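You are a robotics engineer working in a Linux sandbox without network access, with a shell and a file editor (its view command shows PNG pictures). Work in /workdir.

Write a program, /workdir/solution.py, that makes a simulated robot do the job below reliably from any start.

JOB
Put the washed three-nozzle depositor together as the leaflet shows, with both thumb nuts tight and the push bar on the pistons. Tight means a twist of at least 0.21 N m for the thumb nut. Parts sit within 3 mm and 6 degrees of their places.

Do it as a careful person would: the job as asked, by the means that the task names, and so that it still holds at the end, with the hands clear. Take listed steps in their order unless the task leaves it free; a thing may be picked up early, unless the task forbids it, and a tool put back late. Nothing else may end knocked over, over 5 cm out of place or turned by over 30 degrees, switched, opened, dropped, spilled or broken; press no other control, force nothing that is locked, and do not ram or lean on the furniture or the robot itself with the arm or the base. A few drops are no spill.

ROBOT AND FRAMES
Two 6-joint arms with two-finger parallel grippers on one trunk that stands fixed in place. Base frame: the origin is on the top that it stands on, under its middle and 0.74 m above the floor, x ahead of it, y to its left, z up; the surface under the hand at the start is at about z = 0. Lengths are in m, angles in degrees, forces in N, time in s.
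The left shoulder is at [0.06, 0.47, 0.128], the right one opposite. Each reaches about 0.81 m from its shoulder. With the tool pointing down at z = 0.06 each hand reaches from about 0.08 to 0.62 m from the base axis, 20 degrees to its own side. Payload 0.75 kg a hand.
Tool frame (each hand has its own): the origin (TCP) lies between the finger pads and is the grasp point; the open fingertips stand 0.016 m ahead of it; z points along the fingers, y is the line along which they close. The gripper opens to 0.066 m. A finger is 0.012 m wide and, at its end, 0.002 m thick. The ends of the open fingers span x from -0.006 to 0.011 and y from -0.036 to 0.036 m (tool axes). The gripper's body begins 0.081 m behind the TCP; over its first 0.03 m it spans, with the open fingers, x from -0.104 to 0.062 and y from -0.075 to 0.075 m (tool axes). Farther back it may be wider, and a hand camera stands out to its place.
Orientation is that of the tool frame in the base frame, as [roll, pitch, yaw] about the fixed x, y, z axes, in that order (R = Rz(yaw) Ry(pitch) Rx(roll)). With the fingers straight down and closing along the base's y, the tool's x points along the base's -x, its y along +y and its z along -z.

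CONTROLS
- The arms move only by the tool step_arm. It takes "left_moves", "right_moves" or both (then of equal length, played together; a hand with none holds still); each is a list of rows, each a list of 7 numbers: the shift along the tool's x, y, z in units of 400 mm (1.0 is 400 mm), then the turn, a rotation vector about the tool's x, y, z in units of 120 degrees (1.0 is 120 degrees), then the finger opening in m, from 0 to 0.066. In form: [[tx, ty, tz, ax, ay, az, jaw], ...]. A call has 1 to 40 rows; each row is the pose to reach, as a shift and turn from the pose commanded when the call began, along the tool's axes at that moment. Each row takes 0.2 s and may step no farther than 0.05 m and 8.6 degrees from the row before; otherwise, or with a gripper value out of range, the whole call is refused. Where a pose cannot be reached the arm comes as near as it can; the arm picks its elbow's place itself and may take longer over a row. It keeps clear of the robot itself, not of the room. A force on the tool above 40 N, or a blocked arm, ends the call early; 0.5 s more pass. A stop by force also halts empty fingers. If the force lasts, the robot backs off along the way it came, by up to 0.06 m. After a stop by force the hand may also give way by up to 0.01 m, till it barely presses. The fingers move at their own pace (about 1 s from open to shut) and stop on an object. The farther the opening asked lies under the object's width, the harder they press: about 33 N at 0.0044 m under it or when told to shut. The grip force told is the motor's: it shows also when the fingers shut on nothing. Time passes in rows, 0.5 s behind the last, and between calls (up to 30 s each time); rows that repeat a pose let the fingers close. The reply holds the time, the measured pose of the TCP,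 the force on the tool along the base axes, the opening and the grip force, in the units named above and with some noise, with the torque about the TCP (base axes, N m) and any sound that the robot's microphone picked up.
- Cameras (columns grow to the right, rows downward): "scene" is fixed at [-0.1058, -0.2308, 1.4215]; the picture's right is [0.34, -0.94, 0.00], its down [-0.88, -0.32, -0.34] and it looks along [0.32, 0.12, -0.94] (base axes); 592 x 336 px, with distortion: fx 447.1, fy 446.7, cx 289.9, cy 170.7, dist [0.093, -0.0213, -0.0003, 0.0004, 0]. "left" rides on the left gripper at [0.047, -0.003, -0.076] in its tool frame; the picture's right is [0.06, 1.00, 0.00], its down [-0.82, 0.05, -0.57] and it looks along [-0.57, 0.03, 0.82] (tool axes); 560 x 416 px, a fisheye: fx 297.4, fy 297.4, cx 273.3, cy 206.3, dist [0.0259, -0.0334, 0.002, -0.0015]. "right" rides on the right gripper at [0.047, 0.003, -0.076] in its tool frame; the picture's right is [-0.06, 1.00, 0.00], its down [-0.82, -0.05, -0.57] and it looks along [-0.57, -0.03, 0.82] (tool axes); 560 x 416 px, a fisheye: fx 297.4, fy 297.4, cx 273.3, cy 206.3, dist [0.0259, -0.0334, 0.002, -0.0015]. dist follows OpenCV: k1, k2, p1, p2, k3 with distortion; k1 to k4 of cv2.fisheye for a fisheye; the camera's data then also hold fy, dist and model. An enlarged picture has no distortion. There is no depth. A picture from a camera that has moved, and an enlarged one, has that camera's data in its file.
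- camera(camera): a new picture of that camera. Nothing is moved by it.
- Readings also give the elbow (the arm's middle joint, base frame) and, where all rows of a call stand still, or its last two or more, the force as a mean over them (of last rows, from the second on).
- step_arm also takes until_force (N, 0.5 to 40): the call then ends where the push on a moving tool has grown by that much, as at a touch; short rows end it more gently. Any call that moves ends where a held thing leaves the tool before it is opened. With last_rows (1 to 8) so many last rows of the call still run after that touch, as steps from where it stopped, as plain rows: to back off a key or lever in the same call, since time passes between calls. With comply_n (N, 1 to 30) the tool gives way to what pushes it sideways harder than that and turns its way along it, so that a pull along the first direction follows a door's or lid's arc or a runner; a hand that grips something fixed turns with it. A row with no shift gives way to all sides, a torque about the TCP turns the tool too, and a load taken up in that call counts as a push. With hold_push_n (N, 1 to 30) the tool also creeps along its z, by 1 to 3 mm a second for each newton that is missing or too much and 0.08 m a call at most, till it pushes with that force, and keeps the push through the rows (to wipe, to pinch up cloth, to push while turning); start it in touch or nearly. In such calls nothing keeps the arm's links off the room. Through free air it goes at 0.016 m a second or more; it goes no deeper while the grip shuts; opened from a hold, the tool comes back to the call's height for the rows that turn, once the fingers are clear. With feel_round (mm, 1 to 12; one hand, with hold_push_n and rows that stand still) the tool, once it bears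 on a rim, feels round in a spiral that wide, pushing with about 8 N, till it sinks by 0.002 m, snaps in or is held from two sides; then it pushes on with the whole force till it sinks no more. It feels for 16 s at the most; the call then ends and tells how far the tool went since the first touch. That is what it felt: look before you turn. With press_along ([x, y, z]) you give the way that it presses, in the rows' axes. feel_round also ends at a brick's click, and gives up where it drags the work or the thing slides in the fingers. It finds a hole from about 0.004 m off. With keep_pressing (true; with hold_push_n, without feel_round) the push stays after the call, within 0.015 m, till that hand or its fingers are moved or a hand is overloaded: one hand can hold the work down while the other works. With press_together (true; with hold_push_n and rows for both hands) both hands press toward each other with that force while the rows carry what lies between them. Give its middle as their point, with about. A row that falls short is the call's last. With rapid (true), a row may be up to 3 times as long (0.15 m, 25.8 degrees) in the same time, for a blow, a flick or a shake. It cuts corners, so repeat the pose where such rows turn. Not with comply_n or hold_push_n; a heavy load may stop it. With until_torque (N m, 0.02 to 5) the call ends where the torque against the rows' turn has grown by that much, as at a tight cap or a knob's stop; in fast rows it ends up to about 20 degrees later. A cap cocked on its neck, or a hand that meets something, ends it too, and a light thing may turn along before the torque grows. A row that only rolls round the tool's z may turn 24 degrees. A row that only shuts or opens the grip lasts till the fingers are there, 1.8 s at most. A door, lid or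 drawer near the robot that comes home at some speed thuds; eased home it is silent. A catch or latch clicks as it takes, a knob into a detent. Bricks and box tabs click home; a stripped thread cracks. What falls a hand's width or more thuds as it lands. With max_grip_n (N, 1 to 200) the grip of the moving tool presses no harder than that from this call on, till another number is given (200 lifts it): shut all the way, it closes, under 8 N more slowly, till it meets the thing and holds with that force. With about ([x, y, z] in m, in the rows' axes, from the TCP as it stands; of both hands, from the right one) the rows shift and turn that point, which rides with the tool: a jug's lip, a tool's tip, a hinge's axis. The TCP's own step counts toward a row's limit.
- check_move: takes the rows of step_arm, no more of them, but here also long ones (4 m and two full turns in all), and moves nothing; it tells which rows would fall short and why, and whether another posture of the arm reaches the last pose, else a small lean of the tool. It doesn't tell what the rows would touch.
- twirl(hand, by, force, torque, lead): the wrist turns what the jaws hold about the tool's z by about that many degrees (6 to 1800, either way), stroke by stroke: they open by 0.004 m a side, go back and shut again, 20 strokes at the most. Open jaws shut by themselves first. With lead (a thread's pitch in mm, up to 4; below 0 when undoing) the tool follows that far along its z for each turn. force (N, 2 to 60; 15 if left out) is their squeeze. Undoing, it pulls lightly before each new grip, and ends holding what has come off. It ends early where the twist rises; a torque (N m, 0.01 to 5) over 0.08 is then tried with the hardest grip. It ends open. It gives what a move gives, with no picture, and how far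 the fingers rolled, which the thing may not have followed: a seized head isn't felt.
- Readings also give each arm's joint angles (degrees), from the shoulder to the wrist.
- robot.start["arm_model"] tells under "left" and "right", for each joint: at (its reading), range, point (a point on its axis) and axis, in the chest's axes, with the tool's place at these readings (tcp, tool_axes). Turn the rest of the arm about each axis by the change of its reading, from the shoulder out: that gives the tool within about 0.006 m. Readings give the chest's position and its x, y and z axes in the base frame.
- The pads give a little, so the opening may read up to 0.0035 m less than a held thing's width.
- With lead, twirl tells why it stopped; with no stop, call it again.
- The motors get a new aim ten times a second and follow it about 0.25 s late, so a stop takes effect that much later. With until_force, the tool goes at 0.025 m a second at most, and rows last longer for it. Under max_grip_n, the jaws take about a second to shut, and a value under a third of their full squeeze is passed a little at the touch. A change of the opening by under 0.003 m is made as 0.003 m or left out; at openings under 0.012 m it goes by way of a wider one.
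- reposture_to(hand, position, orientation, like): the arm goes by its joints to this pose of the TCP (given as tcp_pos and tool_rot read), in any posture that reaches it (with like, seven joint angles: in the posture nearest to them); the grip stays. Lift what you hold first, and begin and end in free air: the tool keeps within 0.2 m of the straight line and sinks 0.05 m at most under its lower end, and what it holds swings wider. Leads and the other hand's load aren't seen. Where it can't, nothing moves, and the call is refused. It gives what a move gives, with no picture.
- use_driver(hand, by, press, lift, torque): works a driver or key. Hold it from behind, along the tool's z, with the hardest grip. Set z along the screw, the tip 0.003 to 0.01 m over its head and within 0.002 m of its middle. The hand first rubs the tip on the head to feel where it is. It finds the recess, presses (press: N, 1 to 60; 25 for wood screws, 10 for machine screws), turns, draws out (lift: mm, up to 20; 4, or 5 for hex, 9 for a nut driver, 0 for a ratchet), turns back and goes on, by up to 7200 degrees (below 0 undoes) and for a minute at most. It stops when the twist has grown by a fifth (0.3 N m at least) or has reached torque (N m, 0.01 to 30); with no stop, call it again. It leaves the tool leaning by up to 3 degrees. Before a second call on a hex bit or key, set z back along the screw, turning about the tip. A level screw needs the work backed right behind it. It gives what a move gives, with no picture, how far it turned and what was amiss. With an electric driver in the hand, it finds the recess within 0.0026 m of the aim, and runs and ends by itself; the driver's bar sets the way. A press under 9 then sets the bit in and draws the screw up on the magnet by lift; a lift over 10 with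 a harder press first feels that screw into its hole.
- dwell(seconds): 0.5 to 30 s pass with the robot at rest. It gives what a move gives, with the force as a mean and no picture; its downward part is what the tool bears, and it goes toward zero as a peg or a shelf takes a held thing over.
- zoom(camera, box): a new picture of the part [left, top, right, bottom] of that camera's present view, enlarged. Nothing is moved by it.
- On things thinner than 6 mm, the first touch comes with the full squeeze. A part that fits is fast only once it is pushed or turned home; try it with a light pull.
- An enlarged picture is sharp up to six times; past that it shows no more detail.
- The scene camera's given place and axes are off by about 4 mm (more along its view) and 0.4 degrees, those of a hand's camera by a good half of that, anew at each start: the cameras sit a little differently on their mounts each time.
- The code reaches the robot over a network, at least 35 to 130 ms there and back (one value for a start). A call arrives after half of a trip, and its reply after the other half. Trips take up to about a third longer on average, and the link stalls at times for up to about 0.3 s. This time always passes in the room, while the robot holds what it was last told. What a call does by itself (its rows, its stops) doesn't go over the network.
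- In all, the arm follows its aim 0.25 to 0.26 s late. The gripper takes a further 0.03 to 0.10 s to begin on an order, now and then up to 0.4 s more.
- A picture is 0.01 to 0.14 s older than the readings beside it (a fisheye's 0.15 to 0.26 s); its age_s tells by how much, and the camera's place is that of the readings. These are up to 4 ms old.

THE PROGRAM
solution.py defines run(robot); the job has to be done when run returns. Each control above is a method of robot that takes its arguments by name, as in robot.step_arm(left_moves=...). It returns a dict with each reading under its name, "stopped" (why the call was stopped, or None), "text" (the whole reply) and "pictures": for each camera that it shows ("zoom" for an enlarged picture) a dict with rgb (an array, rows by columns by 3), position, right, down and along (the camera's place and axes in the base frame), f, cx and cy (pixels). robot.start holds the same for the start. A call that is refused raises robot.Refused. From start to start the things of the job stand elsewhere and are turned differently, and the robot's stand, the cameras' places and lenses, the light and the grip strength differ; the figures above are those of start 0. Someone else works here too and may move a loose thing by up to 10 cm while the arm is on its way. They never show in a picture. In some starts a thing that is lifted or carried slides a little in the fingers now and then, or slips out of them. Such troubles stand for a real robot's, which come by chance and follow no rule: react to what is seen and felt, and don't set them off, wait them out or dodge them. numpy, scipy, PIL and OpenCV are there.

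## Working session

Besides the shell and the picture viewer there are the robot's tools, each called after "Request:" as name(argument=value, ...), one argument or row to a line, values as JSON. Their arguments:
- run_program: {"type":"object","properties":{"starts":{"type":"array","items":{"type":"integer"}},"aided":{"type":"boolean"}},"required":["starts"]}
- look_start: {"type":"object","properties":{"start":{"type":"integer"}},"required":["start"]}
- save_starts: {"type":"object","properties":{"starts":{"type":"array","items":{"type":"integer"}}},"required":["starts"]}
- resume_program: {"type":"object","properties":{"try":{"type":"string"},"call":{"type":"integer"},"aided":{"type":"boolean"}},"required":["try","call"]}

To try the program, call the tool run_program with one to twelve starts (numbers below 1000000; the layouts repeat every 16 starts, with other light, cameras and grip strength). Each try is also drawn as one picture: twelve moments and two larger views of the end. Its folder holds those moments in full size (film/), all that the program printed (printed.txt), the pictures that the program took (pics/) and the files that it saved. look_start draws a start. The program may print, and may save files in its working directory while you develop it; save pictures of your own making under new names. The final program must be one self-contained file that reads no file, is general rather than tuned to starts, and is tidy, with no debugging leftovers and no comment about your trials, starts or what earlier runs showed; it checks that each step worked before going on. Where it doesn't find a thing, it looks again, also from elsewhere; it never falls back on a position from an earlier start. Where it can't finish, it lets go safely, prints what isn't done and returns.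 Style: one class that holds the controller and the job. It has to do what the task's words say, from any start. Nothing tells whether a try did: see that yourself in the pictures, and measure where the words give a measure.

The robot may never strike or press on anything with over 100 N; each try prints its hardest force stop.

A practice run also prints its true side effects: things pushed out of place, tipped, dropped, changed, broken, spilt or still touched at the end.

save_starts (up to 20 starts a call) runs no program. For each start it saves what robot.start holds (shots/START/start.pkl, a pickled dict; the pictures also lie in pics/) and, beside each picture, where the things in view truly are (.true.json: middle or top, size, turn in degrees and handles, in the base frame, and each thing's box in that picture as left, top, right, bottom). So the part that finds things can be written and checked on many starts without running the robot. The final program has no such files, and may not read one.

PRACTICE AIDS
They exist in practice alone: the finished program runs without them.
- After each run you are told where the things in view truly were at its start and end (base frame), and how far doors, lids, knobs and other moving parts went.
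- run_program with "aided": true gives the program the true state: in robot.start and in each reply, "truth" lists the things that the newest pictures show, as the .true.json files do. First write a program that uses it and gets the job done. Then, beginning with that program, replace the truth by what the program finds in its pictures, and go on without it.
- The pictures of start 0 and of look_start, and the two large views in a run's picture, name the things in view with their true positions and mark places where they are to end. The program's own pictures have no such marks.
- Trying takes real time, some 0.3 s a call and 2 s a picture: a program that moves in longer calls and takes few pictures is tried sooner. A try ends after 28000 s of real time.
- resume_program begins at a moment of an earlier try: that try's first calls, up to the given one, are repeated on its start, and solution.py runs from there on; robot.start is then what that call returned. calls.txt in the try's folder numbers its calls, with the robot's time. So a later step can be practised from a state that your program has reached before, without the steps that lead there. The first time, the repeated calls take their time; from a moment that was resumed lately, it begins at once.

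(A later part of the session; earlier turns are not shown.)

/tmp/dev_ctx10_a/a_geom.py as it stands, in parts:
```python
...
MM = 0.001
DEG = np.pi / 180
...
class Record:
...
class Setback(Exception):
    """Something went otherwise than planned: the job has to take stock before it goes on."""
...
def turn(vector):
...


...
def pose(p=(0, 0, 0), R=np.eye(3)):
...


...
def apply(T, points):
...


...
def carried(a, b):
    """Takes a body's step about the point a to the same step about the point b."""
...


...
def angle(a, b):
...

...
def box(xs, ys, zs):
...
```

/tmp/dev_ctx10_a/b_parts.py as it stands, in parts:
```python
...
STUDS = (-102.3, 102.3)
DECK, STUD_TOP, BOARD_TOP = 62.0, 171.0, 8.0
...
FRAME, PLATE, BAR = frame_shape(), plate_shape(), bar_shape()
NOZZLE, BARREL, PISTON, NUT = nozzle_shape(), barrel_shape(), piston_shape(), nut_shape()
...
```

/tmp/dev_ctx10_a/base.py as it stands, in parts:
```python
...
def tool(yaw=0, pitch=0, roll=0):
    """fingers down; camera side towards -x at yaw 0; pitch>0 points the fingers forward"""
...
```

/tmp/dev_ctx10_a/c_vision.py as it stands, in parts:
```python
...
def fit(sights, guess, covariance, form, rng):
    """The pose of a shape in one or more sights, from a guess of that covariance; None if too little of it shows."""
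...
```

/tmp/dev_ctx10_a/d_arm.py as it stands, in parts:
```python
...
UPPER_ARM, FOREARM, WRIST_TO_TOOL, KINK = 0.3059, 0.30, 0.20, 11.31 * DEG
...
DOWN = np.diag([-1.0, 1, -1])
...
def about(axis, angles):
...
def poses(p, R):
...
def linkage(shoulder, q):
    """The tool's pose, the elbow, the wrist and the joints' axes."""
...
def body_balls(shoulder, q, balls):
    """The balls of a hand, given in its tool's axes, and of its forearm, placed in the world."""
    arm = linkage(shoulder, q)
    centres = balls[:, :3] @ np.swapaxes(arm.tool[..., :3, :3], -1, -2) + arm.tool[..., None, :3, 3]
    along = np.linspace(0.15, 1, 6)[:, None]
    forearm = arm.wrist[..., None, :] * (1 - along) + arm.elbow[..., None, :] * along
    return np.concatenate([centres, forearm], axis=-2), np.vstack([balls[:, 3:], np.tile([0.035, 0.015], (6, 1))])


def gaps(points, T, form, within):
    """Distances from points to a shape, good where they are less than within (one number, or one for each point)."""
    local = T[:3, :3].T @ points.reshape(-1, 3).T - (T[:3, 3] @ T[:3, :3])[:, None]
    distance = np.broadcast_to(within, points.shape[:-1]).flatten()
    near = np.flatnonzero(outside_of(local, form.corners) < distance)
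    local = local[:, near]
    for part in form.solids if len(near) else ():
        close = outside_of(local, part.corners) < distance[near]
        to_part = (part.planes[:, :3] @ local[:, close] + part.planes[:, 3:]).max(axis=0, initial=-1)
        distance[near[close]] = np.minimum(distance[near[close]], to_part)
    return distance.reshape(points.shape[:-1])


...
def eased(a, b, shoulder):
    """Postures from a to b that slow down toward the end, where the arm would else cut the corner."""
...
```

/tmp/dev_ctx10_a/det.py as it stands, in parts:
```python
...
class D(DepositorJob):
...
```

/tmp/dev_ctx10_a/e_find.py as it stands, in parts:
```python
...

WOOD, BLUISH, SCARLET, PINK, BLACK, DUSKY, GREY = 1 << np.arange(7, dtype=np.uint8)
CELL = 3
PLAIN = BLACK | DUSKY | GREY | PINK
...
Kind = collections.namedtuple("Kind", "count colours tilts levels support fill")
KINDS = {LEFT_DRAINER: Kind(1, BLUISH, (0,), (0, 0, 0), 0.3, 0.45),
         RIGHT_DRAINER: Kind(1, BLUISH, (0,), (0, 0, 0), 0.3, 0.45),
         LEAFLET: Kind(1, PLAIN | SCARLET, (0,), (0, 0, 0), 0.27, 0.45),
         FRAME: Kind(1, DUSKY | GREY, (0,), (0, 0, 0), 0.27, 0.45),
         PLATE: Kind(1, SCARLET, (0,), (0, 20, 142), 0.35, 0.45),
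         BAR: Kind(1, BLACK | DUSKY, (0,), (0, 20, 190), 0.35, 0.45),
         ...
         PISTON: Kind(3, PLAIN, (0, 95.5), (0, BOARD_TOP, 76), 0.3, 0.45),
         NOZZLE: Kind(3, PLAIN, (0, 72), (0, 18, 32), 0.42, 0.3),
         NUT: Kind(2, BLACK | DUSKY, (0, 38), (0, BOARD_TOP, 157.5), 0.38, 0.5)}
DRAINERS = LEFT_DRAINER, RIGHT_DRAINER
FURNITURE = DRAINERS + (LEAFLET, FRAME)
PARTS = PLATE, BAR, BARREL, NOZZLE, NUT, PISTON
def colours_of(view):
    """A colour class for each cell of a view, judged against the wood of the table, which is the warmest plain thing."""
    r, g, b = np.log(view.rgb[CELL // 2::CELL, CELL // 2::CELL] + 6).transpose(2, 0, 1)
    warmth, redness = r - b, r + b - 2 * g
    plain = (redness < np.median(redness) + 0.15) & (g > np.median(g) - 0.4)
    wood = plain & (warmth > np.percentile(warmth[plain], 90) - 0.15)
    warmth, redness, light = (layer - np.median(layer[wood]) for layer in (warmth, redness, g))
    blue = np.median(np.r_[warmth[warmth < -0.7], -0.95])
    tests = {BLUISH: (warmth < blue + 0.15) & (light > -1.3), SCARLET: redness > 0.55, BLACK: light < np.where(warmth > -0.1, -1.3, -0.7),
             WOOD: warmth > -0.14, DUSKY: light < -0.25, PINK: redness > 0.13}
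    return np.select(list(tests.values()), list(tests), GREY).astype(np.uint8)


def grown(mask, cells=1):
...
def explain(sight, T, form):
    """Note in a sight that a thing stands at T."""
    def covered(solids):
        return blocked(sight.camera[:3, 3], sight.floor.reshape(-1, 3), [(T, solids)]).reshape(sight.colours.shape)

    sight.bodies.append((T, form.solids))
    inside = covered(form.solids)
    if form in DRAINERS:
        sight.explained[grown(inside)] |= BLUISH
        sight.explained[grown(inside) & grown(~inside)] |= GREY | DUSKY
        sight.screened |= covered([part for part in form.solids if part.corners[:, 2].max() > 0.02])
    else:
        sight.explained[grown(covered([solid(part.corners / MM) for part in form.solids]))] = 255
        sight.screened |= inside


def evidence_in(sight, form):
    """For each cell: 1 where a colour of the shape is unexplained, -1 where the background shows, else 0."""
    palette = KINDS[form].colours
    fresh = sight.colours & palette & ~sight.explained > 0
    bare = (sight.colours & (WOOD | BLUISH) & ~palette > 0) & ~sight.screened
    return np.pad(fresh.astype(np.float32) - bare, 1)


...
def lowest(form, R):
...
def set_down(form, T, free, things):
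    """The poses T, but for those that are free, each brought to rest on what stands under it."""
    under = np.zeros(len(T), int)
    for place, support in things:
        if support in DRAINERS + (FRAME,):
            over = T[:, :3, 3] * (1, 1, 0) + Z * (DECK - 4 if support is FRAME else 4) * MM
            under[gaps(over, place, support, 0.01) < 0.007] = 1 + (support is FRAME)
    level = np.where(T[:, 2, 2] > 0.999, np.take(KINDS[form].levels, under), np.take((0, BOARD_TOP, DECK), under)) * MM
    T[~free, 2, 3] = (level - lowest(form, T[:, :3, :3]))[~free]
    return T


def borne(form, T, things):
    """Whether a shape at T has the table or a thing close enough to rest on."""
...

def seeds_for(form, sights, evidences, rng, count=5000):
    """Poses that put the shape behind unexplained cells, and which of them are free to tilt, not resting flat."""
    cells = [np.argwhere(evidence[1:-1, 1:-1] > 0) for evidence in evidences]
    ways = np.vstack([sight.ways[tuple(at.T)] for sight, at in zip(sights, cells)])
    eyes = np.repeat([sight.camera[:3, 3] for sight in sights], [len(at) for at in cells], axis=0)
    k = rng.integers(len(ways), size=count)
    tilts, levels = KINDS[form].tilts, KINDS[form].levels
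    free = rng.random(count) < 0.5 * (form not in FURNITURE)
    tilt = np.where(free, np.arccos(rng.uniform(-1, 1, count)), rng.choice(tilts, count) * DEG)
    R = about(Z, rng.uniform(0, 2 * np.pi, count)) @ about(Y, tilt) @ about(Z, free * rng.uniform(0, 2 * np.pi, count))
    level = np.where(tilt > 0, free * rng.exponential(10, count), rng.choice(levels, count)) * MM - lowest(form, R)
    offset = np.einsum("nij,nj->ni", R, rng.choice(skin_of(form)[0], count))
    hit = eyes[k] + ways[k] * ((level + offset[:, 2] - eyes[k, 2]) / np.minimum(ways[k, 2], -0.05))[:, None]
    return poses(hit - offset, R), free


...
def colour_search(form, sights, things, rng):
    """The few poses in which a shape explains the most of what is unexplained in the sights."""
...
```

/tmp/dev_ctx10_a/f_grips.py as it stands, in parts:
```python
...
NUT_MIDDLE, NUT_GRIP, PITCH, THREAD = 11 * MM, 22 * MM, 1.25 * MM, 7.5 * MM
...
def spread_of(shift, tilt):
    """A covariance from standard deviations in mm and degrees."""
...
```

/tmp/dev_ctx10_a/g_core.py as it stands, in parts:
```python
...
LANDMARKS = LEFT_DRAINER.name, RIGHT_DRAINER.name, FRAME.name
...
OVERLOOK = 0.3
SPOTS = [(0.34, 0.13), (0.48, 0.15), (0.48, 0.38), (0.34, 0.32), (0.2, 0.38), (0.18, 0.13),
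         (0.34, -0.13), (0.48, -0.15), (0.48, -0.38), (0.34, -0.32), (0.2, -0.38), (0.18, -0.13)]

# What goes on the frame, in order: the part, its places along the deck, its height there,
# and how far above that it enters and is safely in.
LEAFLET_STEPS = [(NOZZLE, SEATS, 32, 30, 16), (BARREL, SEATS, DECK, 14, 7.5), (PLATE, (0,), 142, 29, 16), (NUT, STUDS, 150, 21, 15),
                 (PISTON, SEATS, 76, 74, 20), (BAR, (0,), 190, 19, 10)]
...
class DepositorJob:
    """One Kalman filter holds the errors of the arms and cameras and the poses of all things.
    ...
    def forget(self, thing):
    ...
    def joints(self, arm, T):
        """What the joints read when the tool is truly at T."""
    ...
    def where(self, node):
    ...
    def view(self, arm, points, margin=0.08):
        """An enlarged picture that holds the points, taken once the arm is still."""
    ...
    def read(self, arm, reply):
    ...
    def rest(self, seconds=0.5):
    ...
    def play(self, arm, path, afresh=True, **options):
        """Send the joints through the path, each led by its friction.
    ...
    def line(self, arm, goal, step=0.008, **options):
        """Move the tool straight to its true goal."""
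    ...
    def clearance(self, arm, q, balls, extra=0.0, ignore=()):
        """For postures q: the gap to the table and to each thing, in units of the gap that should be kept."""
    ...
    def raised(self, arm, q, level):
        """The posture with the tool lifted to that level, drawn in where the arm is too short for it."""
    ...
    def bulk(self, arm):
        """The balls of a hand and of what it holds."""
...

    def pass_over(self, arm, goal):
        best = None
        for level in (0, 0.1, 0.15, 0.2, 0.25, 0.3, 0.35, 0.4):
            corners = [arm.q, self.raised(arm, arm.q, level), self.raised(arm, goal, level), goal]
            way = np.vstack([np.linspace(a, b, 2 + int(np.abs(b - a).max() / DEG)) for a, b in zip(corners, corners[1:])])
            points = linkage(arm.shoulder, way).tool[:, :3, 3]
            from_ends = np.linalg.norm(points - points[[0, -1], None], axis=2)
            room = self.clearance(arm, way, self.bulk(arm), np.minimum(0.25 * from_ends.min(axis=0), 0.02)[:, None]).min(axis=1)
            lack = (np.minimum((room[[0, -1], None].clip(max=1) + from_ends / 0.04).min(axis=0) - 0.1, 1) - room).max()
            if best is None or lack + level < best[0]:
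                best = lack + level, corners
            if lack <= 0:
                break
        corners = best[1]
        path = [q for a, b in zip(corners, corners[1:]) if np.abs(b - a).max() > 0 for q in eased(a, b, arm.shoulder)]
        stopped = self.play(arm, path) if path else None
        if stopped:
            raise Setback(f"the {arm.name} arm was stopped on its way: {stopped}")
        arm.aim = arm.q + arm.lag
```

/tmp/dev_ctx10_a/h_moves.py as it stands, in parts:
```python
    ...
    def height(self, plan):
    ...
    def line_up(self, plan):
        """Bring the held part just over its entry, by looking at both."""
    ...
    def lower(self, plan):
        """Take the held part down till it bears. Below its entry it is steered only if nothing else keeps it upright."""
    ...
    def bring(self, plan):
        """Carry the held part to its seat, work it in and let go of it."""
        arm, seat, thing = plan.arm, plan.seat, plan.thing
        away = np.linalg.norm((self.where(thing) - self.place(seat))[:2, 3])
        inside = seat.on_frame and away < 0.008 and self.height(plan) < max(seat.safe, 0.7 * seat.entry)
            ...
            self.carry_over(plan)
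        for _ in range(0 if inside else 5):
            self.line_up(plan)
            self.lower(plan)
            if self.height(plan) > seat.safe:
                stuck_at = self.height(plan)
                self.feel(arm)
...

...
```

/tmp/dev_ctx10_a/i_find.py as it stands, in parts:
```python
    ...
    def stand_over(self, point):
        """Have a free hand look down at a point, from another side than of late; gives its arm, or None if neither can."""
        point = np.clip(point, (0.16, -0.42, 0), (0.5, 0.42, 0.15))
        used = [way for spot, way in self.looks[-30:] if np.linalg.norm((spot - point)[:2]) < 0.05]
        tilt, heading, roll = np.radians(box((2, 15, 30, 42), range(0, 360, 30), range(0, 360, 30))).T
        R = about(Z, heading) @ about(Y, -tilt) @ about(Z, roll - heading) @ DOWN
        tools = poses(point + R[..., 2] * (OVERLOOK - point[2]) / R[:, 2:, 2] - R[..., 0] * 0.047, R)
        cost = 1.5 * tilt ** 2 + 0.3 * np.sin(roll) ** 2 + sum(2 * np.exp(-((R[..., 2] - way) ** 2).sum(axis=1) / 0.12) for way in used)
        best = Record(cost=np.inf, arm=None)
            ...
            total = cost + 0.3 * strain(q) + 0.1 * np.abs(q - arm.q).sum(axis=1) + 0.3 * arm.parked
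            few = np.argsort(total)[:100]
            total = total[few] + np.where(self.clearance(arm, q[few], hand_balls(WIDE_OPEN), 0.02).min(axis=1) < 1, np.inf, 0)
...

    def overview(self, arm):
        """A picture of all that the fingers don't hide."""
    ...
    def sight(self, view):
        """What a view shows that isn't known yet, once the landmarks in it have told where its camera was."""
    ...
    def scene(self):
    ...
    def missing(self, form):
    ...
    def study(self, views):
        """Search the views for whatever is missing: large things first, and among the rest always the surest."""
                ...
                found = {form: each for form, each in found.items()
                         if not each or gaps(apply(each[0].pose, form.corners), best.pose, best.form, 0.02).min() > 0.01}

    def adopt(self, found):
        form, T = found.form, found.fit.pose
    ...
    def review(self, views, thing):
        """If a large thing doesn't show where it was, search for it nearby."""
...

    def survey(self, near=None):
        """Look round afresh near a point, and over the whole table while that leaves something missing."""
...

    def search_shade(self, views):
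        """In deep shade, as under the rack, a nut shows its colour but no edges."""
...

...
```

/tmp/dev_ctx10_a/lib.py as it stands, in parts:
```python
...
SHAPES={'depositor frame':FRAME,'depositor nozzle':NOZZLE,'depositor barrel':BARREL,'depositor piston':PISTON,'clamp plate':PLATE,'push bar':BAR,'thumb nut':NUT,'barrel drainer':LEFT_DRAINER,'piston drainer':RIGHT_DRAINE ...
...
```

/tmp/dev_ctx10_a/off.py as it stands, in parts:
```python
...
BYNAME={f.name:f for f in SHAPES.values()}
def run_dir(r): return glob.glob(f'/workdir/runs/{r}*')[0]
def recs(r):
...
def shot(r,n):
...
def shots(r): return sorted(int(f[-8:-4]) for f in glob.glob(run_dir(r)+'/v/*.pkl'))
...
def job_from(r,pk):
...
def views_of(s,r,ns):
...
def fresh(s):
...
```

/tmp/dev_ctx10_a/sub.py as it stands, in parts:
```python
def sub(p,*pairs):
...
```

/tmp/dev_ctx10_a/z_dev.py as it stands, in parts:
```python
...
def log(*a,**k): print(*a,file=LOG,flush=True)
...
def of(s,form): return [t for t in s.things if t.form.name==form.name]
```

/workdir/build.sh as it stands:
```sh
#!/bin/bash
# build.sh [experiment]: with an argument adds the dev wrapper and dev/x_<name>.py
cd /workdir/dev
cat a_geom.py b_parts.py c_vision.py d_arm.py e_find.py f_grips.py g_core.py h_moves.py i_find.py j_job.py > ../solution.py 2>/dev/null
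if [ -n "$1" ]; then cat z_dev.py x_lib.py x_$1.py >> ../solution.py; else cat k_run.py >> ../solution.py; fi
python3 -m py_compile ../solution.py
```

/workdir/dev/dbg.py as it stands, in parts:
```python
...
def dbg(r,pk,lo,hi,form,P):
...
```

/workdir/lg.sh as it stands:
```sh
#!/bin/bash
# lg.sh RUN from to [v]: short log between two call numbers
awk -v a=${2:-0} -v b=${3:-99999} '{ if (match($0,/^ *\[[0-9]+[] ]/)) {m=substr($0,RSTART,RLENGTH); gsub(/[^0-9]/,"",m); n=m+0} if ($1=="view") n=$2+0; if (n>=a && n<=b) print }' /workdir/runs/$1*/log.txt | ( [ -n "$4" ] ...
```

View /workdir/pics/s.png

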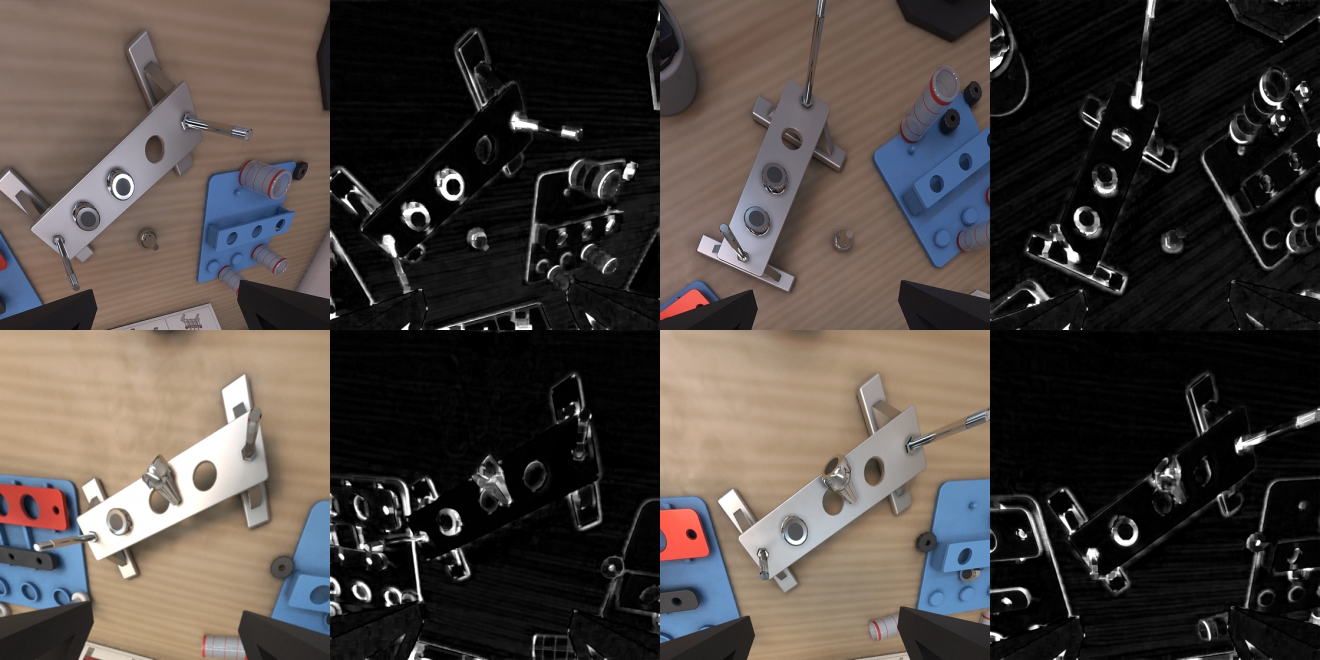

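```bash
cd /workdir && cat dev/sub.py && cat > /tmp/e1.py <<'E'
exec(open('/workdir/dev/sub.py').read())
sub('e_find.py',
'WOOD, BLUISH, SCARLET, PINK, BLACK, DUSKY, GREY = 1 << np.arange(7, dtype=np.uint8)','WOOD, BLUISH, SCARLET, PINK, BLACK, DUSKY, GREY, GLINT = 1 << np.arange(8, dtype=np.uint8)',
'NOZZLE: Kind(3, PLAIN, (0, 72), ','NOZZLE: Kind(3, PLAIN | GLINT, (0, 0, 72, 180), ',
'NUT: Kind(2, BLACK | DUSKY, (0, 38), ','NUT: Kind(2, BLACK | DUSKY, (0, 0, 38, 90, 180), ',
'''which is the warmest plain thing."""
''','''which is the warmest plain thing.

    Chrome takes the colour of what it mirrors, so a cell with fine light and dark patches also counts as glinting.
    """
''',
'''    return np.select(list(tests.values()), list(tests), GREY).astype(np.uint8)
''','''    closed, opened = (cv2.morphologyEx(view.rgb[..., 1] + 6, kind, np.ones((9, 9), np.uint8)) for kind in (cv2.MORPH_CLOSE, cv2.MORPH_OPEN))
    patchy = cv2.morphologyEx(np.log(closed / opened), cv2.MORPH_OPEN, np.ones((5, 5), np.uint8))[CELL // 2::CELL, CELL // 2::CELL]
    return np.select(list(tests.values()), list(tests), GREY).astype(np.uint8) | GLINT * (patchy > 0.04 + 2 * np.median(patchy))
''',
'''    inside = covered(form.solids)
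''','''    inside = covered(form.solids)
    sight.explained[grown(covered(form.solids[1:]), 2) | grown(inside, 2) & grown(~inside)] |= GLINT
''',
'''for part in form.solids]))] = 255''','''for part in form.solids]))] |= ~(GLINT * (form is FRAME))''',
'''    return np.pad(fresh.astype(np.float32) - bare, 1)''','''    return np.pad(fresh.astype(np.float32) - (bare & ~fresh), 1)''',
'''            under[gaps(over, place, support, 0.01) < 0.007] = 1 + (support is FRAME)
''','''            on_top = (T[:, 2, 3] + lowest(form, T[:, :3, :3]) > 0.025) | (support is not FRAME)
            under[on_top & (gaps(over, place, support, 0.01) < 0.007)] = 1 + (support is FRAME)
''',
'rng, count=5000','rng, count=6500',
'''    level = np.where(tilt > 0, free * rng.exponential(10, count), rng.choice(levels, count)) * MM - lowest(form, R)
''','''    ledge = rng.choice((0, 48, DECK, 150), count, p=(0.7, 0.07, 0.13, 0.1))
    level = np.where(tilt > 0, ledge + free * rng.exponential(10, count), rng.choice(levels, count)) * MM - lowest(form, R)
''')
sub('d_arm.py',
('''    """The balls of a hand, given''','''

def gaps('''),'''    """The balls of a hand, given in its tool's axes, of its forearm and of the upper arm's knee, placed in the world."""
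    arm = linkage(shoulder, q)
    centres = balls[:, :3] @ np.swapaxes(arm.tool[..., :3, :3], -1, -2) + arm.tool[..., None, :3, 3]
    along = np.linspace(0.15, 1, 6)[:, None]
    forearm = arm.wrist[..., None, :] * (1 - along) + arm.elbow[..., None, :] * along
    knee = shoulder + (about(Z, q[..., 0]) @ about(Y, q[..., 1]))[..., None, :, 2] * UPPER_ARM * np.cos(KINK)
    return np.concatenate([centres, forearm, knee], axis=-2), np.vstack([balls[:, 3:], np.tile([0.035, 0.015], (6, 1)), [0.05, 0.01]])
''')
E
python3 /tmp/e1.py; grep -n -A14 "^def body_balls" dev/d_arm.py | tail -8
```

```text
def sub(p,*pairs):
    p='/workdir/dev/'+p; s=open(p).read()
    for a,b in zip(pairs[::2],pairs[1::2]):
        if isinstance(a,tuple): i=s.index(a[0]); a=s[i:s.index(a[1],i)]
        assert s.count(a)==1,(p,a,s.count(a)); s=s.replace(a,b)
    open(p,'w').write(s)
80-    return np.concatenate([centres, forearm, knee], axis=-2), np.vstack([balls[:, 3:], np.tile([0.035, 0.015], (6, 1)), [0.05, 0.01]])
81-
82-
83-def gaps(points, T, form, within):
84-    """Distances from points to a shape, good where they are less than within (one number, or one for each point)."""
85-    local = T[:3, :3].T @ points.reshape(-1, 3).T - (T[:3, 3] @ T[:3, :3])[:, None]
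86-    distance = np.broadcast_to(within, points.shape[:-1]).flatten()
87-    near = np.flatnonzero(outside_of(local, form.corners) < distance)
```

```bash
cd /workdir && cat > /tmp/e2.py <<'E'
exec(open('/workdir/dev/sub.py').read())
s=open('/workdir/dev/g_core.py').read(); i=s.index('    def pass_over(')
open('/workdir/dev/g_core.py','w').write(s[:i]+'''    def lack_of_room(self, arm, corners):
        """By how much the way through these postures comes too close to anything. Its two ends may be as tight as they are."""
        way = np.vstack([np.linspace(a, b, 2 + int(np.abs(b - a).max() / DEG)) for a, b in zip(corners, corners[1:])])
        points = linkage(arm.shoulder, way).tool[:, :3, 3]
        from_ends = np.linalg.norm(points - points[[0, -1], None], axis=2)
        room = self.clearance(arm, way, self.bulk(arm), np.minimum(0.25 * from_ends.min(axis=0), 0.02)[:, None]).min(axis=1)
        return (np.minimum((room[[0, -1], None].clip(max=1) + from_ends / 0.04).min(axis=0) - 0.1, 1) - room).max()

    def pass_over(self, arm, goal):
        """Go to a posture by the lowest free way, if need be round by the open air, where the wrist can roll."""
        best, open_air = None, self.joints(arm, pose((0.32, 0.6 * arm.shoulder[1], 0.33), DOWN))
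        detours = [], [np.r_[open_air[:5], q[5]] for q in (arm.q, goal)]
        for detour, level in itertools.product(detours, (0, 0.1, 0.15, 0.2, 0.25, 0.3, 0.35, 0.4)):
            corners = [arm.q, self.raised(arm, arm.q, level), *detour, self.raised(arm, goal, level), goal]
            lack = max(self.lack_of_room(arm, corners), 0)
            if best is None or lack + level + 0.1 * len(detour) < best[0]:
                best = lack + level + 0.1 * len(detour), corners
            if not lack:
                break
        corners = best[1]
        path = corners[:1] + [q for a, b in zip(corners, corners[1:]) if np.abs(b - a).max() > 0 for q in eased(a, b, arm.shoulder)]
        if stopped := self.play(arm, path[1:]):
            self.back_out(arm, path)
            raise Setback(f"the {arm.name} arm was stopped on its way: {stopped}")
        arm.aim = arm.q + arm.lag

    def back_out(self, arm, path):
        """Return along a path on which the arm was stopped, or draw the hand back if it never got going."""
        if reached := np.abs(np.array(path) - arm.q).max(axis=1).argmin():
            self.play(arm, path[reached::-1])
        else:
            self.line(arm, self.where(arm) @ pose(-Z * 0.05), step=0.02)
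''')
sub('g_core.py','(NUT, STUDS, 150, 21, 15)','(NUT, STUDS, 150, 21, 11)')
sub('h_moves.py',
'''        for _ in range(0 if inside else 5):
            self.line_up(plan)
            self.lower(plan)
            if self.height(plan) > seat.safe:
''','''        for attempt in range(0 if inside else 5):
            self.line_up(plan)
            self.lower(plan)
            if self.height(plan) > seat.safe and (thing.form is not NUT or attempt > 1):  # Feeling may tip a nut in the fingers.
''')
sub('i_find.py',
'''        point = np.clip(point, (0.16, -0.42, 0), (0.5, 0.42, 0.15))
        used = [way for spot, way in self.looks[-30:] if np.linalg.norm((spot - point)[:2]) < 0.05]
        tilt, heading, roll = np.radians(box((2, 15, 30, 42), range(0, 360, 30), range(0, 360, 30))).T
        R = about(Z, heading) @ about(Y, -tilt) @ about(Z, roll - heading) @ DOWN
        tools = poses(point + R[..., 2] * (OVERLOOK - point[2]) / R[:, 2:, 2] - R[..., 0] * 0.047, R)
''','''        point = np.clip(point, (0.02, -0.5, 0), (0.6, 0.56, 0.15))
        used = [way for spot, way in self.looks[-30:] if np.linalg.norm((spot - point)[:2]) < 0.05]
        tilt, heading, roll = np.radians(box((2, 15, 30, 42), range(0, 360, 30), range(0, 360, 30))).T
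        R = about(Z, heading) @ about(Y, -tilt) @ about(Z, roll - heading) @ DOWN
        tools = poses(point + R[..., 2] * (OVERLOOK - point[2]) / R[:, 2:, 2] - R[..., 0] * 0.047, R)
''',
('''    def survey(self''','''    def search_shade'''),'''    def overviews(self, points):
        return [self.overview(arm) for arm in map(self.stand_over, points) if arm]

    def survey(self, near=None):
        """Look round afresh near a point, and while that leaves something missing, over the whole table and at what is unexplained."""
        views, followed = [], []
        for spots in [SPOTS if near is None else [near * (1, 1, 0)] * 3, SPOTS, SPOTS]:
            views += self.overviews(spots)
            for thing in [thing for thing in self.things if thing.form.name not in LANDMARKS and thing.parent is None]:
                if spots is SPOTS or thing.form in PARTS and np.linalg.norm((self.where(thing)[:3, 3] - near)[:2]) < 0.15:
                    self.forget(thing)
            for thing in [thing for thing in self.things if thing.form in FURNITURE]:
                self.review(views, thing)
            self.study(views)
            for _ in range(4 if spots is SPOTS else 1):
                if self.frame and (lead := self.lead(views, followed)) is not None:
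                    followed.append(lead)
                    self.study(self.overviews([lead] * 3))
            if not any(map(self.missing, KINDS)):
                return
        if not self.frame:
            raise Setback("the frame can't be found")
        if self.missing(NUT):
            self.search_shade(views)

    def lead(self, views, followed):
        """The place, apart from those followed up already, where the colours most suggest a missing part; None if there is none."""
        forms = list(filter(self.missing, PARTS))
        sights = [self.sight(view) for view in views if forms]
        self.rest()
        for found in sorted((found for form in forms for found in colour_search(form, sights, self.scene(), self.rng)), key=lambda each: -each.fill):
            middle = apply(found.pose, Z * found.form.height / 2)
            if found.fill > 0.2 and borne(found.form, found.pose, self.scene()) and all(np.linalg.norm(middle - old) > 0.06 for old in followed):
                return middle
        return None

''',
'''                         if not each or gaps(apply(each[0].pose, form.corners), best.pose, best.form, 0.02).min() > 0.01}
''','''                         if not each or gaps(apply(each[0].pose, form.corners), best.pose, best.form, 0.02).min() > 0.01}
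        self.rest()
''')
sub('g_core.py',('SPOTS = [','\n\n# What goes'),'''SPOTS = [(x, side * y, 0.02) for side in (1, -1) for x, y in ((0.34, 0.13), (0.48, 0.15), (0.48, 0.38), (0.34, 0.32), (0.2, 0.38), (0.18, 0.13))]''')
E
python3 /tmp/e2.py; cat det.sh; cat dev/offd.py; cat dev/det.py | head -40
```

```text
#!/bin/bash
cd /workdir; ./build.sh survey; (python3 dev/det.py $1 16 17 18 19 20 21 22 23 > /tmp/d1.txt &  python3 dev/det.py $1 24 25 26 27 28 29 30 31 > /tmp/d2.txt; wait); cat /tmp/d1.txt /tmp/d2.txt | grep -v time | head -${N:-45}; grep -h time /tmp/d1.txt | tr '\n' ' '
# exec this: survey dataset helpers
exec(open('/workdir/dev/off.py').read())
def load(st,cls=None):
    r=f'02[89]_start{st}'; s=(cls or DepositorJob)(Record(start=pickle.load(open(run_dir(r)+'/start.pkl','rb'))))
    views=[]; truth={}
    for n in shots(r):
        d=shot(r,n); v=d['view']; v.arm=getattr(s,d['hand']); v.q=d['q']; v.opening=d['opening']; v.raw=d['rgb']; v.n=n; views.append(v)
        for t in d['truth']: truth[(t['name'],tuple(np.round(t['centre'],2)))]=t
    return s,views,list(truth.values())
def draw(s,v,items=None,color=(0,255,0)):
    items=items or [(s.where(t),t.form) for t in s.things]
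    return overlay(dict(rgb=v.raw,view=v,cam=v.camera),items,color)
# python3 dev/det.py starts... : run the detector on the survey dataset
exec(open('/workdir/dev/offd.py').read())
import time
verbose='-v' in sys.argv
class D(DepositorJob):
    def adopt(s,c): s.report(c.form,[c]); super().adopt(c)
    def report(s,form,found):
        ts=[t for t in s.tr if t['name'] in SHAPES and SHAPES[t['name']] is form]
        def err(c):
            T=c.fit.pose; m=apply(T,Z*form.height/2)
            if not ts: return 'no truth',0
            t=min(ts,key=lambda t:np.linalg.norm(m-t['centre'])); e=m-t['centre']
            near=min([o for o in s.things if o.form in DRAINERS],key=lambda o:np.linalg.norm(s.where(o)[:2,3]-m[:2]),default=None)
            if near and form not in DRAINERS:
                tn=[t for t in s.tr if SHAPES.get(t['name']) is near.form][0]; N=s.where(near)
                e=apply(flat_pose(*tn['centre'][:2],tn['yaw']*DEG)@inverse(N),m)-t['centre']
            tilt=angle(T[:3,2],Z)/DEG; tt=t['tilt']
            if form in (BARREL,PLATE,BAR): tilt,tt=min(tilt,180-tilt),min(tt,180-tt)
            bad=np.linalg.norm(e)>(0.006 if form not in FURNITURE else 0.04 if form in DRAINERS else .012) or abs(tilt-tt)>6 or (not form.round and abs((yaw_of(T)/DEG-t['yaw']+90*(1+(form in DRAINERS)))%(180*(1+(form in DRAINERS)))-90*(1+(form in DRAINERS)))>7)
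            return f"{'BAD' if bad else 'ok '} e{np.round(e*1e3).astype(int)} tilt {tilt:.0f}/{tt:.0f} {'free' if c.free else 'flat'} sup {c.fit.support:.2f} fill {c.fill:.2f} area {c.area:.0f} n{len(c.sights)} merit {c.merit:.2f}",bad
        if not found: print(s.st,form.name,'NONE'); return
        es=[err(c) for c in found]
        STAT.extend((form.name,s.st,k,e[1],c.fit.support,c.fill,c.area,c.free,c.merit) for k,(e,c) in enumerate(zip(es,found)))
        if verbose or es[0][1] and not (form is NUT and np.abs(np.array(es[0][0].split('[')[1].split(']')[0].split(),float)).max()<6):
            print(s.st,form.name,es[0][0],np.round(apply(found[0].fit.pose,Z*form.height/2)*1e3))
            for e in ([e for e in es[1:] if not e[1]][:1]) if es[0][1] else [e for e in es[1:] if e[1]][:1]: print('        ',e[0])
STAT=[]
plain_search=search
def search(form,*a):
    return plain_search(form,*a)
for st in [int(a) for a in sys.argv[1:] if a!='-v']:
    s,V,s_tr=load(st,D); s.rng=np.random.default_rng(int(os.environ.get('SEED',0))); s.tr=s_tr; s.st=st; t0=time.time()
    s.study(V); print(st,'time %.0f'%(time.time()-t0),flush=True); [print(st,'MISSING',f.name) for f in KINDS if s.missing(f)]
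    S=[s.sight(v) for v in V]; s.st=-st; vb=verbose; ST=sys.stdout; sys.stdout=open('/dev/null','w')
    for f in PARTS: s.report(f,search(f,S,s.scene(),s.rng))
    sys.stdout=ST; ims=[]
    for v in V: s.recall(v); v.camera=s.where(v.arm.camera); ims.append(draw(s,v))
    sheet(ims,4,450,f'det{st}')
    pickle.dump([r for r in STAT if abs(r[1])==st],open(f'/tmp/stat{st}.pkl','wb'))
```

```bash
cd /workdir && cat > /tmp/e3.py <<'E'
exec(open('/workdir/dev/sub.py').read())
sub('i_find.py',
('        forms = list(filter(self.missing, PARTS))','            middle = apply(found.pose'),'''        if not self.frame or not any(map(self.missing, PARTS)):
            return None
        sights = [self.sight(view) for view in views]
        hints = [found for form in filter(self.missing, PARTS) for found in colour_search(form, sights, self.scene(), self.rng)]
        self.rest()
        for found in sorted(hints, key=lambda each: -each.area * each.fill):
''',
'if self.frame and (lead :=','if (lead :=',
'few = np.argsort(total)[:100]','few = np.argsort(total)[:250]')
sub('det.py',"class D(DepositorJob):\n","class D(DepositorJob):\n    def rest(s,*a): pass\n",
("    S=[s.sight(v) for v in V]; s.st","    pickle.dump"),"")
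E
python3 /tmp/e3.py; time ./det.sh
```

```text
18 piston BAD e[-206  260   -8] tilt 0/0 flat sup 0.57 fill 0.08 area 685 n2 merit 0.59 [226. 127.  66.]
19 MISSING nozzle
24 MISSING barrel
27 barrel drainer BAD e[19 27 -6] tilt 7/0 flat sup 0.71 fill 0.89 area 326927 n1 merit 0.85 [357. 336.  18.]
16 time 17 17 time 19 18 time 21 19 time 23 20 time 21 21 time 20 22 time 18 23 time 19 
real	2m40.688s
user	5m16.851s
sys	0m0.459s
```

```bash
cd /workdir && cat > /tmp/e4.py <<'E'
exec(open('/workdir/dev/sub.py').read())
sub('e_find.py','on_top = (T[:, 2, 3] + lowest(form, T[:, :3, :3]) > 0.025) | (support is not FRAME)','on_top = (T[:, 2, 3] - lowest(form, -T[:, :3, :3]) > 0.053) | (support is not FRAME)')
E
python3 /tmp/e4.py; for k in 0 1 2; do echo "new seed $k"; SEED=$k ./det.sh | grep -v time; done
```

```text
new seed 0
19 MISSING nozzle
24 MISSING barrel
27 barrel drainer BAD e[19 27 -6] tilt 7/0 flat sup 0.71 fill 0.89 area 326927 n1 merit 0.85 [357. 336.  18.]
new seed 1
27 barrel drainer BAD e[19 27 -6] tilt 7/0 flat sup 0.71 fill 0.89 area 328558 n1 merit 0.86 [357. 336.  18.]
29 piston BAD e[-3 -1  4] tilt 45/51 free sup 0.37 fill 0.59 area 3114 n4 merit 0.45 [ 500. -132.   56.]
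new seed 2
27 barrel drainer BAD e[19 27 -6] tilt 7/0 flat sup 0.71 fill 0.89 area 328619 n1 merit 0.86 [357. 336.  18.]
```

```bash
cd /workdir && cp dev/e_find.py /tmp/e_find_new.py && cp /tmp/dev_ctx10_a/e_find.py dev/ && for k in 0 1 2; do echo "old seed $k"; SEED=$k ./det.sh | grep -v time; done; cp /tmp/e_find_new.py dev/e_find.py
```

```text
old seed 0
27 barrel drainer BAD e[19 27 -6] tilt 7/0 flat sup 0.71 fill 0.89 area 328087 n1 merit 0.85 [357. 336.  18.]
old seed 1
21 MISSING frame
21 MISSING barrel
27 barrel drainer BAD e[19 27 -6] tilt 7/0 flat sup 0.71 fill 0.88 area 329270 n1 merit 0.86 [357. 336.  18.]
old seed 2
27 barrel drainer BAD e[19 27 -6] tilt 7/0 flat sup 0.71 fill 0.88 area 328730 n1 merit 0.86 [357. 336.  18.]
29 piston BAD e[  6  -3 -12] tilt 62/51 free sup 0.36 fill 0.60 area 2660 n4 merit 0.44 [ 509. -134.   41.]
29 MISSING thumb nut
```

```bash
cd /workdir && ./build.sh all && cat > dev/dropdet.py <<'E'
# python3 dev/dropdet.py RUN starts...: detector on the first three views after each injected drop
exec(open('/workdir/dev/off.py').read())
import re
for st in sys.argv[2:]:
    r=f'{sys.argv[1]}_start{st}'; L=open(run_dir(r)+'/log.txt').read().split('\n'); ns=shots(r)
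    for i,l in enumerate(L):
        if ' DROP ' not in l: continue
        n=int(l[1:].split()[0])
        if not os.path.exists(f'{run_dir(r)}/sb{n+1}.pkl'): continue
        m=next(int(x[1:].split()[0]) for x in L[i:] if 'SURVEY' in x)
        s=job_from(r,f'sb{n+1}'); s.rest=lambda *a:None; s.adopt=lambda c:DepositorJob.adopt(s,c)
        arm=next(a for a in s.arms if a.held); form=arm.held.form; s.forget(arm.held); arm.held=None
        views=views_of(s,r,[k for k in ns if k>m][:3]); known=[apply(s.where(t),Z*form.height/2) for t in of(s,form)]
        tr={tuple(t['centre']):t['tilt'] for v in views for t in v.truth if SHAPES.get(t['name']) is form and all(np.linalg.norm(k-t['centre'])>.02 for k in known)}
        old=list(s.things); s.study(views); new=[t for t in s.things if t not in old and t.form is form]
        c,tilt=list(tr.items())[-1] if tr else ((9,9,9),None)
        if new: T=s.where(new[0]); res='found off %.0f tilt %.0f'%(np.linalg.norm(apply(T,Z*form.height/2)-c)*1e3,angle(T[:3,2],Z)/DEG)
        else: p=s.lead(views,[]); res='MISS lead '+('none' if p is None else 'off %.0f'%(np.linalg.norm(p-c)*1e3))
        print(st,n,form.name,np.round(np.array(c)*1e3).astype(int) if tr else 'unseen',tilt,res,flush=True)
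E
(python3 dev/dropdet.py 037 50 51 52 53 54 > /tmp/d1.txt & python3 dev/dropdet.py 037 55 56 57 > /tmp/d2.txt; wait); cat /tmp/d1.txt /tmp/d2.txt | sed 's/  */ /g'
```

```text
50 179 barrel [440 257 48] 0 found off 6 tilt 0
50 234 barrel [449 -94 20] 90 found off 6 tilt 90
50 287 barrel [493 -38 40] 180 found off 6 tilt 0
50 383 thumb nut [469 288 9] 180 found off 7 tilt 0
50 411 thumb nut [ 42 335 9] 180 MISS lead off 14
50 518 thumb nut [-7 62 9] 0 MISS lead off 11
51 148 nozzle [327 263 70] 0 found off 3 tilt 1
51 172 nozzle [308 81 22] 180 found off 4 tilt 171
52 107 nozzle [426 131 12] 72 found off 5 tilt 72
52 264 barrel [487 200 20] 90 found off 9 tilt 90
52 289 barrel [485 -41 20] 90 found off 6 tilt 90
52 437 thumb nut [193 65 11] 38 found off 7 tilt 145
53 112 nozzle [267 70 12] 72 found off 2 tilt 72
53 169 nozzle [311 295 20] 72 found off 3 tilt 72
53 232 nozzle [180 31 74] 72 found off 2 tilt 72
54 240 barrel [205 49 20] 90 found off 1 tilt 90
54 338 clamp plate [ 274 -189 24] 0 found off 1 tilt 0
54 361 clamp plate [ 271 -187 24] 0 found off 1 tilt 0
54 387 clamp plate [291 -65 82] 37 found off 1 tilt 143
54 415 clamp plate [291 -66 81] 37 found off 1 tilt 37
54 441 clamp plate [322 -58 45] 17 found off 1 tilt 163
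55 155 nozzle [356 223 20] 72 found off 7 tilt 72
55 180 nozzle [ 33 276 12] 72 MISS lead off 576
55 244 nozzle [169 221 12] 72 found off 7 tilt 72
55 315 nozzle [474 23 12] 72 found off 8 tilt 72
55 340 nozzle [483 6 12] 72 found off 7 tilt 72
55 364 nozzle [486 194 12] 72 found off 9 tilt 72
56 151 nozzle [409 132 12] 72 MISS lead off 12
56 236 nozzle [296 157 12] 72 found off 2 tilt 72
56 262 nozzle [124 127 12] 72 found off 3 tilt 72
56 287 nozzle [164 282 12] 72 found off 2 tilt 72
56 314 nozzle [152 244 12] 72 found off 2 tilt 72
56 339 nozzle [154 228 12] 72 found off 5 tilt 72
57 138 nozzle [369 174 12] 72 found off 6 tilt 72
57 163 nozzle [374 -11 12] 72 found off 6 tilt 72
57 363 thumb nut [ 56 150 14] 90 MISS lead off 2
57 715 thumb nut [ 56 150 14] 90 found off 7 tilt 165
```

```bash
cd /workdir
W=170 ./lg.sh 037_start50 384 520 v | grep -E "PICK|picked|thumb nu" | head -20; W=170 ./lg.sh 037_start57 364 530 v | grep -E "PICK|picked|thumb nu" | head -20
```

```text
[384 t572] SETBACK Setback('the thumb nut slipped in the hand')
 found thumb nut [462 288 8] tilt 0 sup 0.45 fill 0.59 | off 8 tilt 180
[398 t595] PICK thumb nut left tilt 30 z 11 cost 2.25 from [213.83 336.03 1.55] 11 to [100. 50. 0.] TABLE 0
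 view 402 left f656 barrel d:0.87(2.0,0.2) thumb nu:0.71(0.3,0.1)
[409 t623] picked True 0.0278
[411 t628] DROP thumb nut [195.15 129.43 239.23]
[412 t630] SETBACK Setback('the thumb nut slipped in the hand')
 found thumb nut [461 290 8] tilt 0 sup 0.58 fill 0.75 | off 8 tilt 180
 found thumb nut [461 290 7] tilt 0 sup 0.53 fill 0.66 | off 8 tilt 180
 found thumb nut [ 33 336 8] tilt 175 sup 0.75 fill 0.82 | off 9 tilt 180
[504 t816] PICK thumb nut left tilt 0 z 11 cost 1.67 from [461.38 289.65 -1.09] 0 to [125. -50. 0.] TABLE 0
[508 t834] picked False 0.0461
[508 t834] PICK thumb nut left tilt -150 z 11 cost 23.62 from [461.63 289.03 17.05] 179 to [ 93.99 106.01 15. ] TABLE -45
 view 508 left f619 barrel d:0.93(1.0,0.1) thumb nu:0.82(0.3,0.0)
 view 511 left f630 barrel d:0.45(3.2,0.2) thumb nu:0.76(0.5,1.3)
[516 t856] picked True 0.0267
[518 t865] DROP thumb nut [ 95.24 113. 239.17]
[519 t866] SETBACK Setback('the thumb nut slipped in the hand')
[364 t516] SETBACK Setback('the thumb nut slipped in the hand')
 found thumb nut [445 297 11] tilt 41 sup 0.68 fill 0.80 | off 7 tilt 41
 found thumb nut [445 297 11] tilt 41 sup 0.63 fill 0.80 | off 8 tilt 41
[455 t694] surveyed; missing ['thumb nut']
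[455 t694] PICK thumb nut left tilt 15 z 11 cost 1.22 from [439.15 297.5 4.25] 41 to [161.02 -6.02 150.26] 
 view 459 left f653 barrel d:0.60(1.2,0.1) thumb nu:0.53(0.1,0.1)
[464 t710] picked True 0.0282
 view 468 left f470 piston d:0.69(2.5,0.2) frame:0.69(1.1,0.1) clamp pl:0.73(1.4,0.1) thumb nu:0.52(1.7,5.0)
 view 472 left f460 piston d:0.68(0.1,0.0) frame:0.63(0.7,0.0) clamp pl:0.67(0.5,0.0) thumb nu:0.53(0.1,0.4)
 view 479 left f465 piston d:0.72(0.2,0.0) frame:0.61(0.3,0.0) clamp pl:0.66(0.4,0.0) thumb nu:0.53(1.1,1.4)
 view 483 left f458 piston d:0.76(0.1,0.0) frame:0.67(0.3,0.0) clamp pl:0.75(0.2,0.0) thumb nu:0.59(0.4,1.8)
 view 490 left f456 piston d:0.78(0.2,0.0) frame:0.55(0.6,0.1) clamp pl:0.66(0.4,0.0) thumb nu:0.63(0.4,1.5)
 view 494 left f456 piston d:0.79(0.0,0.0) frame:0.56(0.3,0.0) clamp pl:0.76(0.2,0.0) thumb nu:0.67(0.3,1.5)
 view 501 left f456 piston d:0.80(0.1,0.0) frame:0.64(0.6,0.1) clamp pl:0.67(0.3,0.0) thumb nu:0.67(0.3,1.0)
 view 504 left f455 piston d:0.79(0.1,0.0) frame:0.60(0.3,0.1) clamp pl:0.79(0.3,0.0) thumb nu:0.70(0.2,0.9)
 view 512 left f452 piston d:0.73(0.1,0.0) frame:0.68(0.5,0.1) clamp pl:0.78(0.3,0.0) thumb nu:0.69(0.1,0.3)
 view 518 left f454 piston d:0.76(0.1,0.0) frame:0.66(0.3,0.0) clamp pl:0.79(0.2,0.0) thumb nu:0.70(0.1,0.3)
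[523 t834] SETBACK Setback("the thumb nut won't go into its place")
```

```bash
cd /workdir && W=200 ./lg.sh 037_start57 472 523 | grep -E "lowered|touch" | sed 's/.*\(([^(]*\[\)/\1/' | cut -c1-120; python3 dev/vv.py 4 330 037_start57:472,483,494,518
```

```text
(2.0 -0.4 22.0|18) [475 t726] lowered 22.0 elbow 63
 [476] step_arm: the left tool went since the first touch: [-0.0022, -0.0009, -0.007] | stopped in row 3 (left hand): it
(0.3 0.8 23.3|14) [486 t740] lowered 23.3 elbow 64
(0.1 -0.1 23.4|19) [497 t764] lowered 23.4 elbow 66
(1.2 0.2 23.6|12) [508 t789] lowered 23.6 elbow 66
(0.3 0.3 23.8|17) [521 t814] lowered 23.8 elbow 66
 [522] step_arm: the left tool went since the first touch: [-0.0022, -0.0009, -0.0078] | stopped in row 3 (left hand): i
```

View /workdir/pics/s.png

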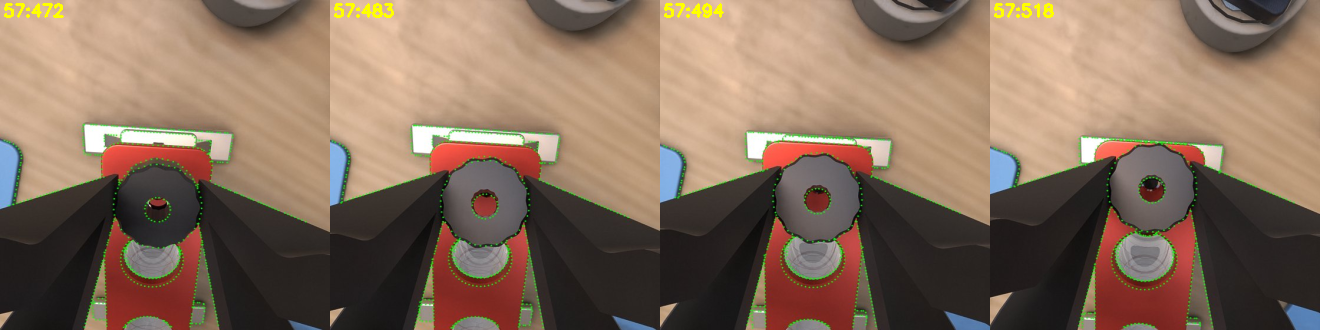

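```bash
cd /workdir && cat > /tmp/a7.py <<'E'
exec(open('/workdir/dev/off.py').read())
import re
rng=np.random.default_rng(0)
for f in sorted(glob.glob('/workdir/runs/'+sys.argv[1]+'/log.txt')):
    r=f.split('/')[-2]; out=[]
    for l in open(f):
        if 'SEAT' in l and 'thumb' in l and out and out[-1][-1]!='|': out.append('ok|' if 'SEAT True' in l else 'BAD|')
        if not (l.startswith('  view') and 'thumb nu' in l and 'clamp pl' in l): continue
        d=shot(r,int(l.split()[1]))
        if d['held']!='thumb nut': continue
        k=min([k for k,(T,fm) in enumerate(d['items']) if fm is NUT],key=lambda k:np.linalg.norm(d['items'][k][0][:3,3]-d['tool'][:3,3])); T=d['items'][k][0]
        sights=[Record(view=d['view'],camera=d['cam'],bodies=[(A,fm.solids) for j,(A,fm) in enumerate(d['items']) if j!=k])]; mid=apply(T,Z*NUT_MIDDLE); res=[]
        for a in (0,-15,15,-30,30,-50,50):
            G=pose(mid,turn(d['tool'][:3,1]*a*DEG)@T[:3,:3])@pose(-Z*NUT_MIDDLE); o=carried(mid,G[:3,3]); x=fit(sights,G,o@spread_of(1.5,6)@o.T,NUT,rng)
            if x: res.append((x.support,angle(x.pose[:3,2],T[:3,2])/DEG))
        b=max(res); out.append('%d:%.0f/%.0f>%.0f'%(d['n'],b[1],res[0][0]*100,b[0]*100) if b[1]>5 else '%.0f'%b[1])
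    if out: print(r.replace('_start',':'),' '.join(out),flush=True)
E
(python3 /tmp/a7.py '03[12]*' > /tmp/d1.txt & python3 /tmp/a7.py '03[4-7]*' > /tmp/d2.txt; wait); cat /tmp/d1.txt /tmp/d2.txt
```

```text
031:36 1 0 ok| 1 1 ok|
031:40 1 2 ok| 0 1 ok|
031:41 2 2 ok| 0 0 ok|
031:45 3 3 ok| 0 1 ok|
032:32 4 349:6/47>49 ok| 1 2 ok|
032:33 2 1 ok|
032:35 0 0 ok| 2 1 ok|
032:38 1 1 ok| 411:6/45>48 415:5/44>48 ok|
032:39 1 348:5/49>51 ok| 1 1 ok|
032:42 0 0 ok| 3 354:9/43>43 363:13/46>47 4 375:15/55>58 381:15/53>55 390:14/53>54 395:14/53>55 402:14/56>57 408:14/57>58 2 3 ok|
032:43 1 1 1 414:6/51>53 4 ok| 1 1 ok|
032:44 0 1 3 0 ok| 2 4 ok|
032:47 1 1 ok|
034:33 2 1 ok| 1 364:5/59>60 ok|
034:34 319:6/50>53 1 ok| 1 357:9/50>53 ok|
034:35 1 1 ok| 1 1 ok|
034:37 2 3 ok| 0 2 ok|
034:46 0 321:5/57>58 ok| 1 1 ok|
034:47 2 1 ok| 1 1 ok|
034:48 1 1 ok| 3 3 ok|
034:49 2 1 ok| 342:5/56>57 5 ok|
035:47 4 202:7/52>53 ok|
036:33 2 1 1 1 ok|
037:52 1 1 ok|
037:54 1 1 ok| 3 2 ok|
037:55 1 2 ok| 2 636:6/65>66 BAD|
037:56 1 1 ok| 1 2 ok|
037:57 4 1 479:24/65>70 483:17/71>74 490:16/70>75 494:15/72>76 501:16/71>76 504:14/75>78 512:14/71>74 518:13/70>74 1 1 ok|
```

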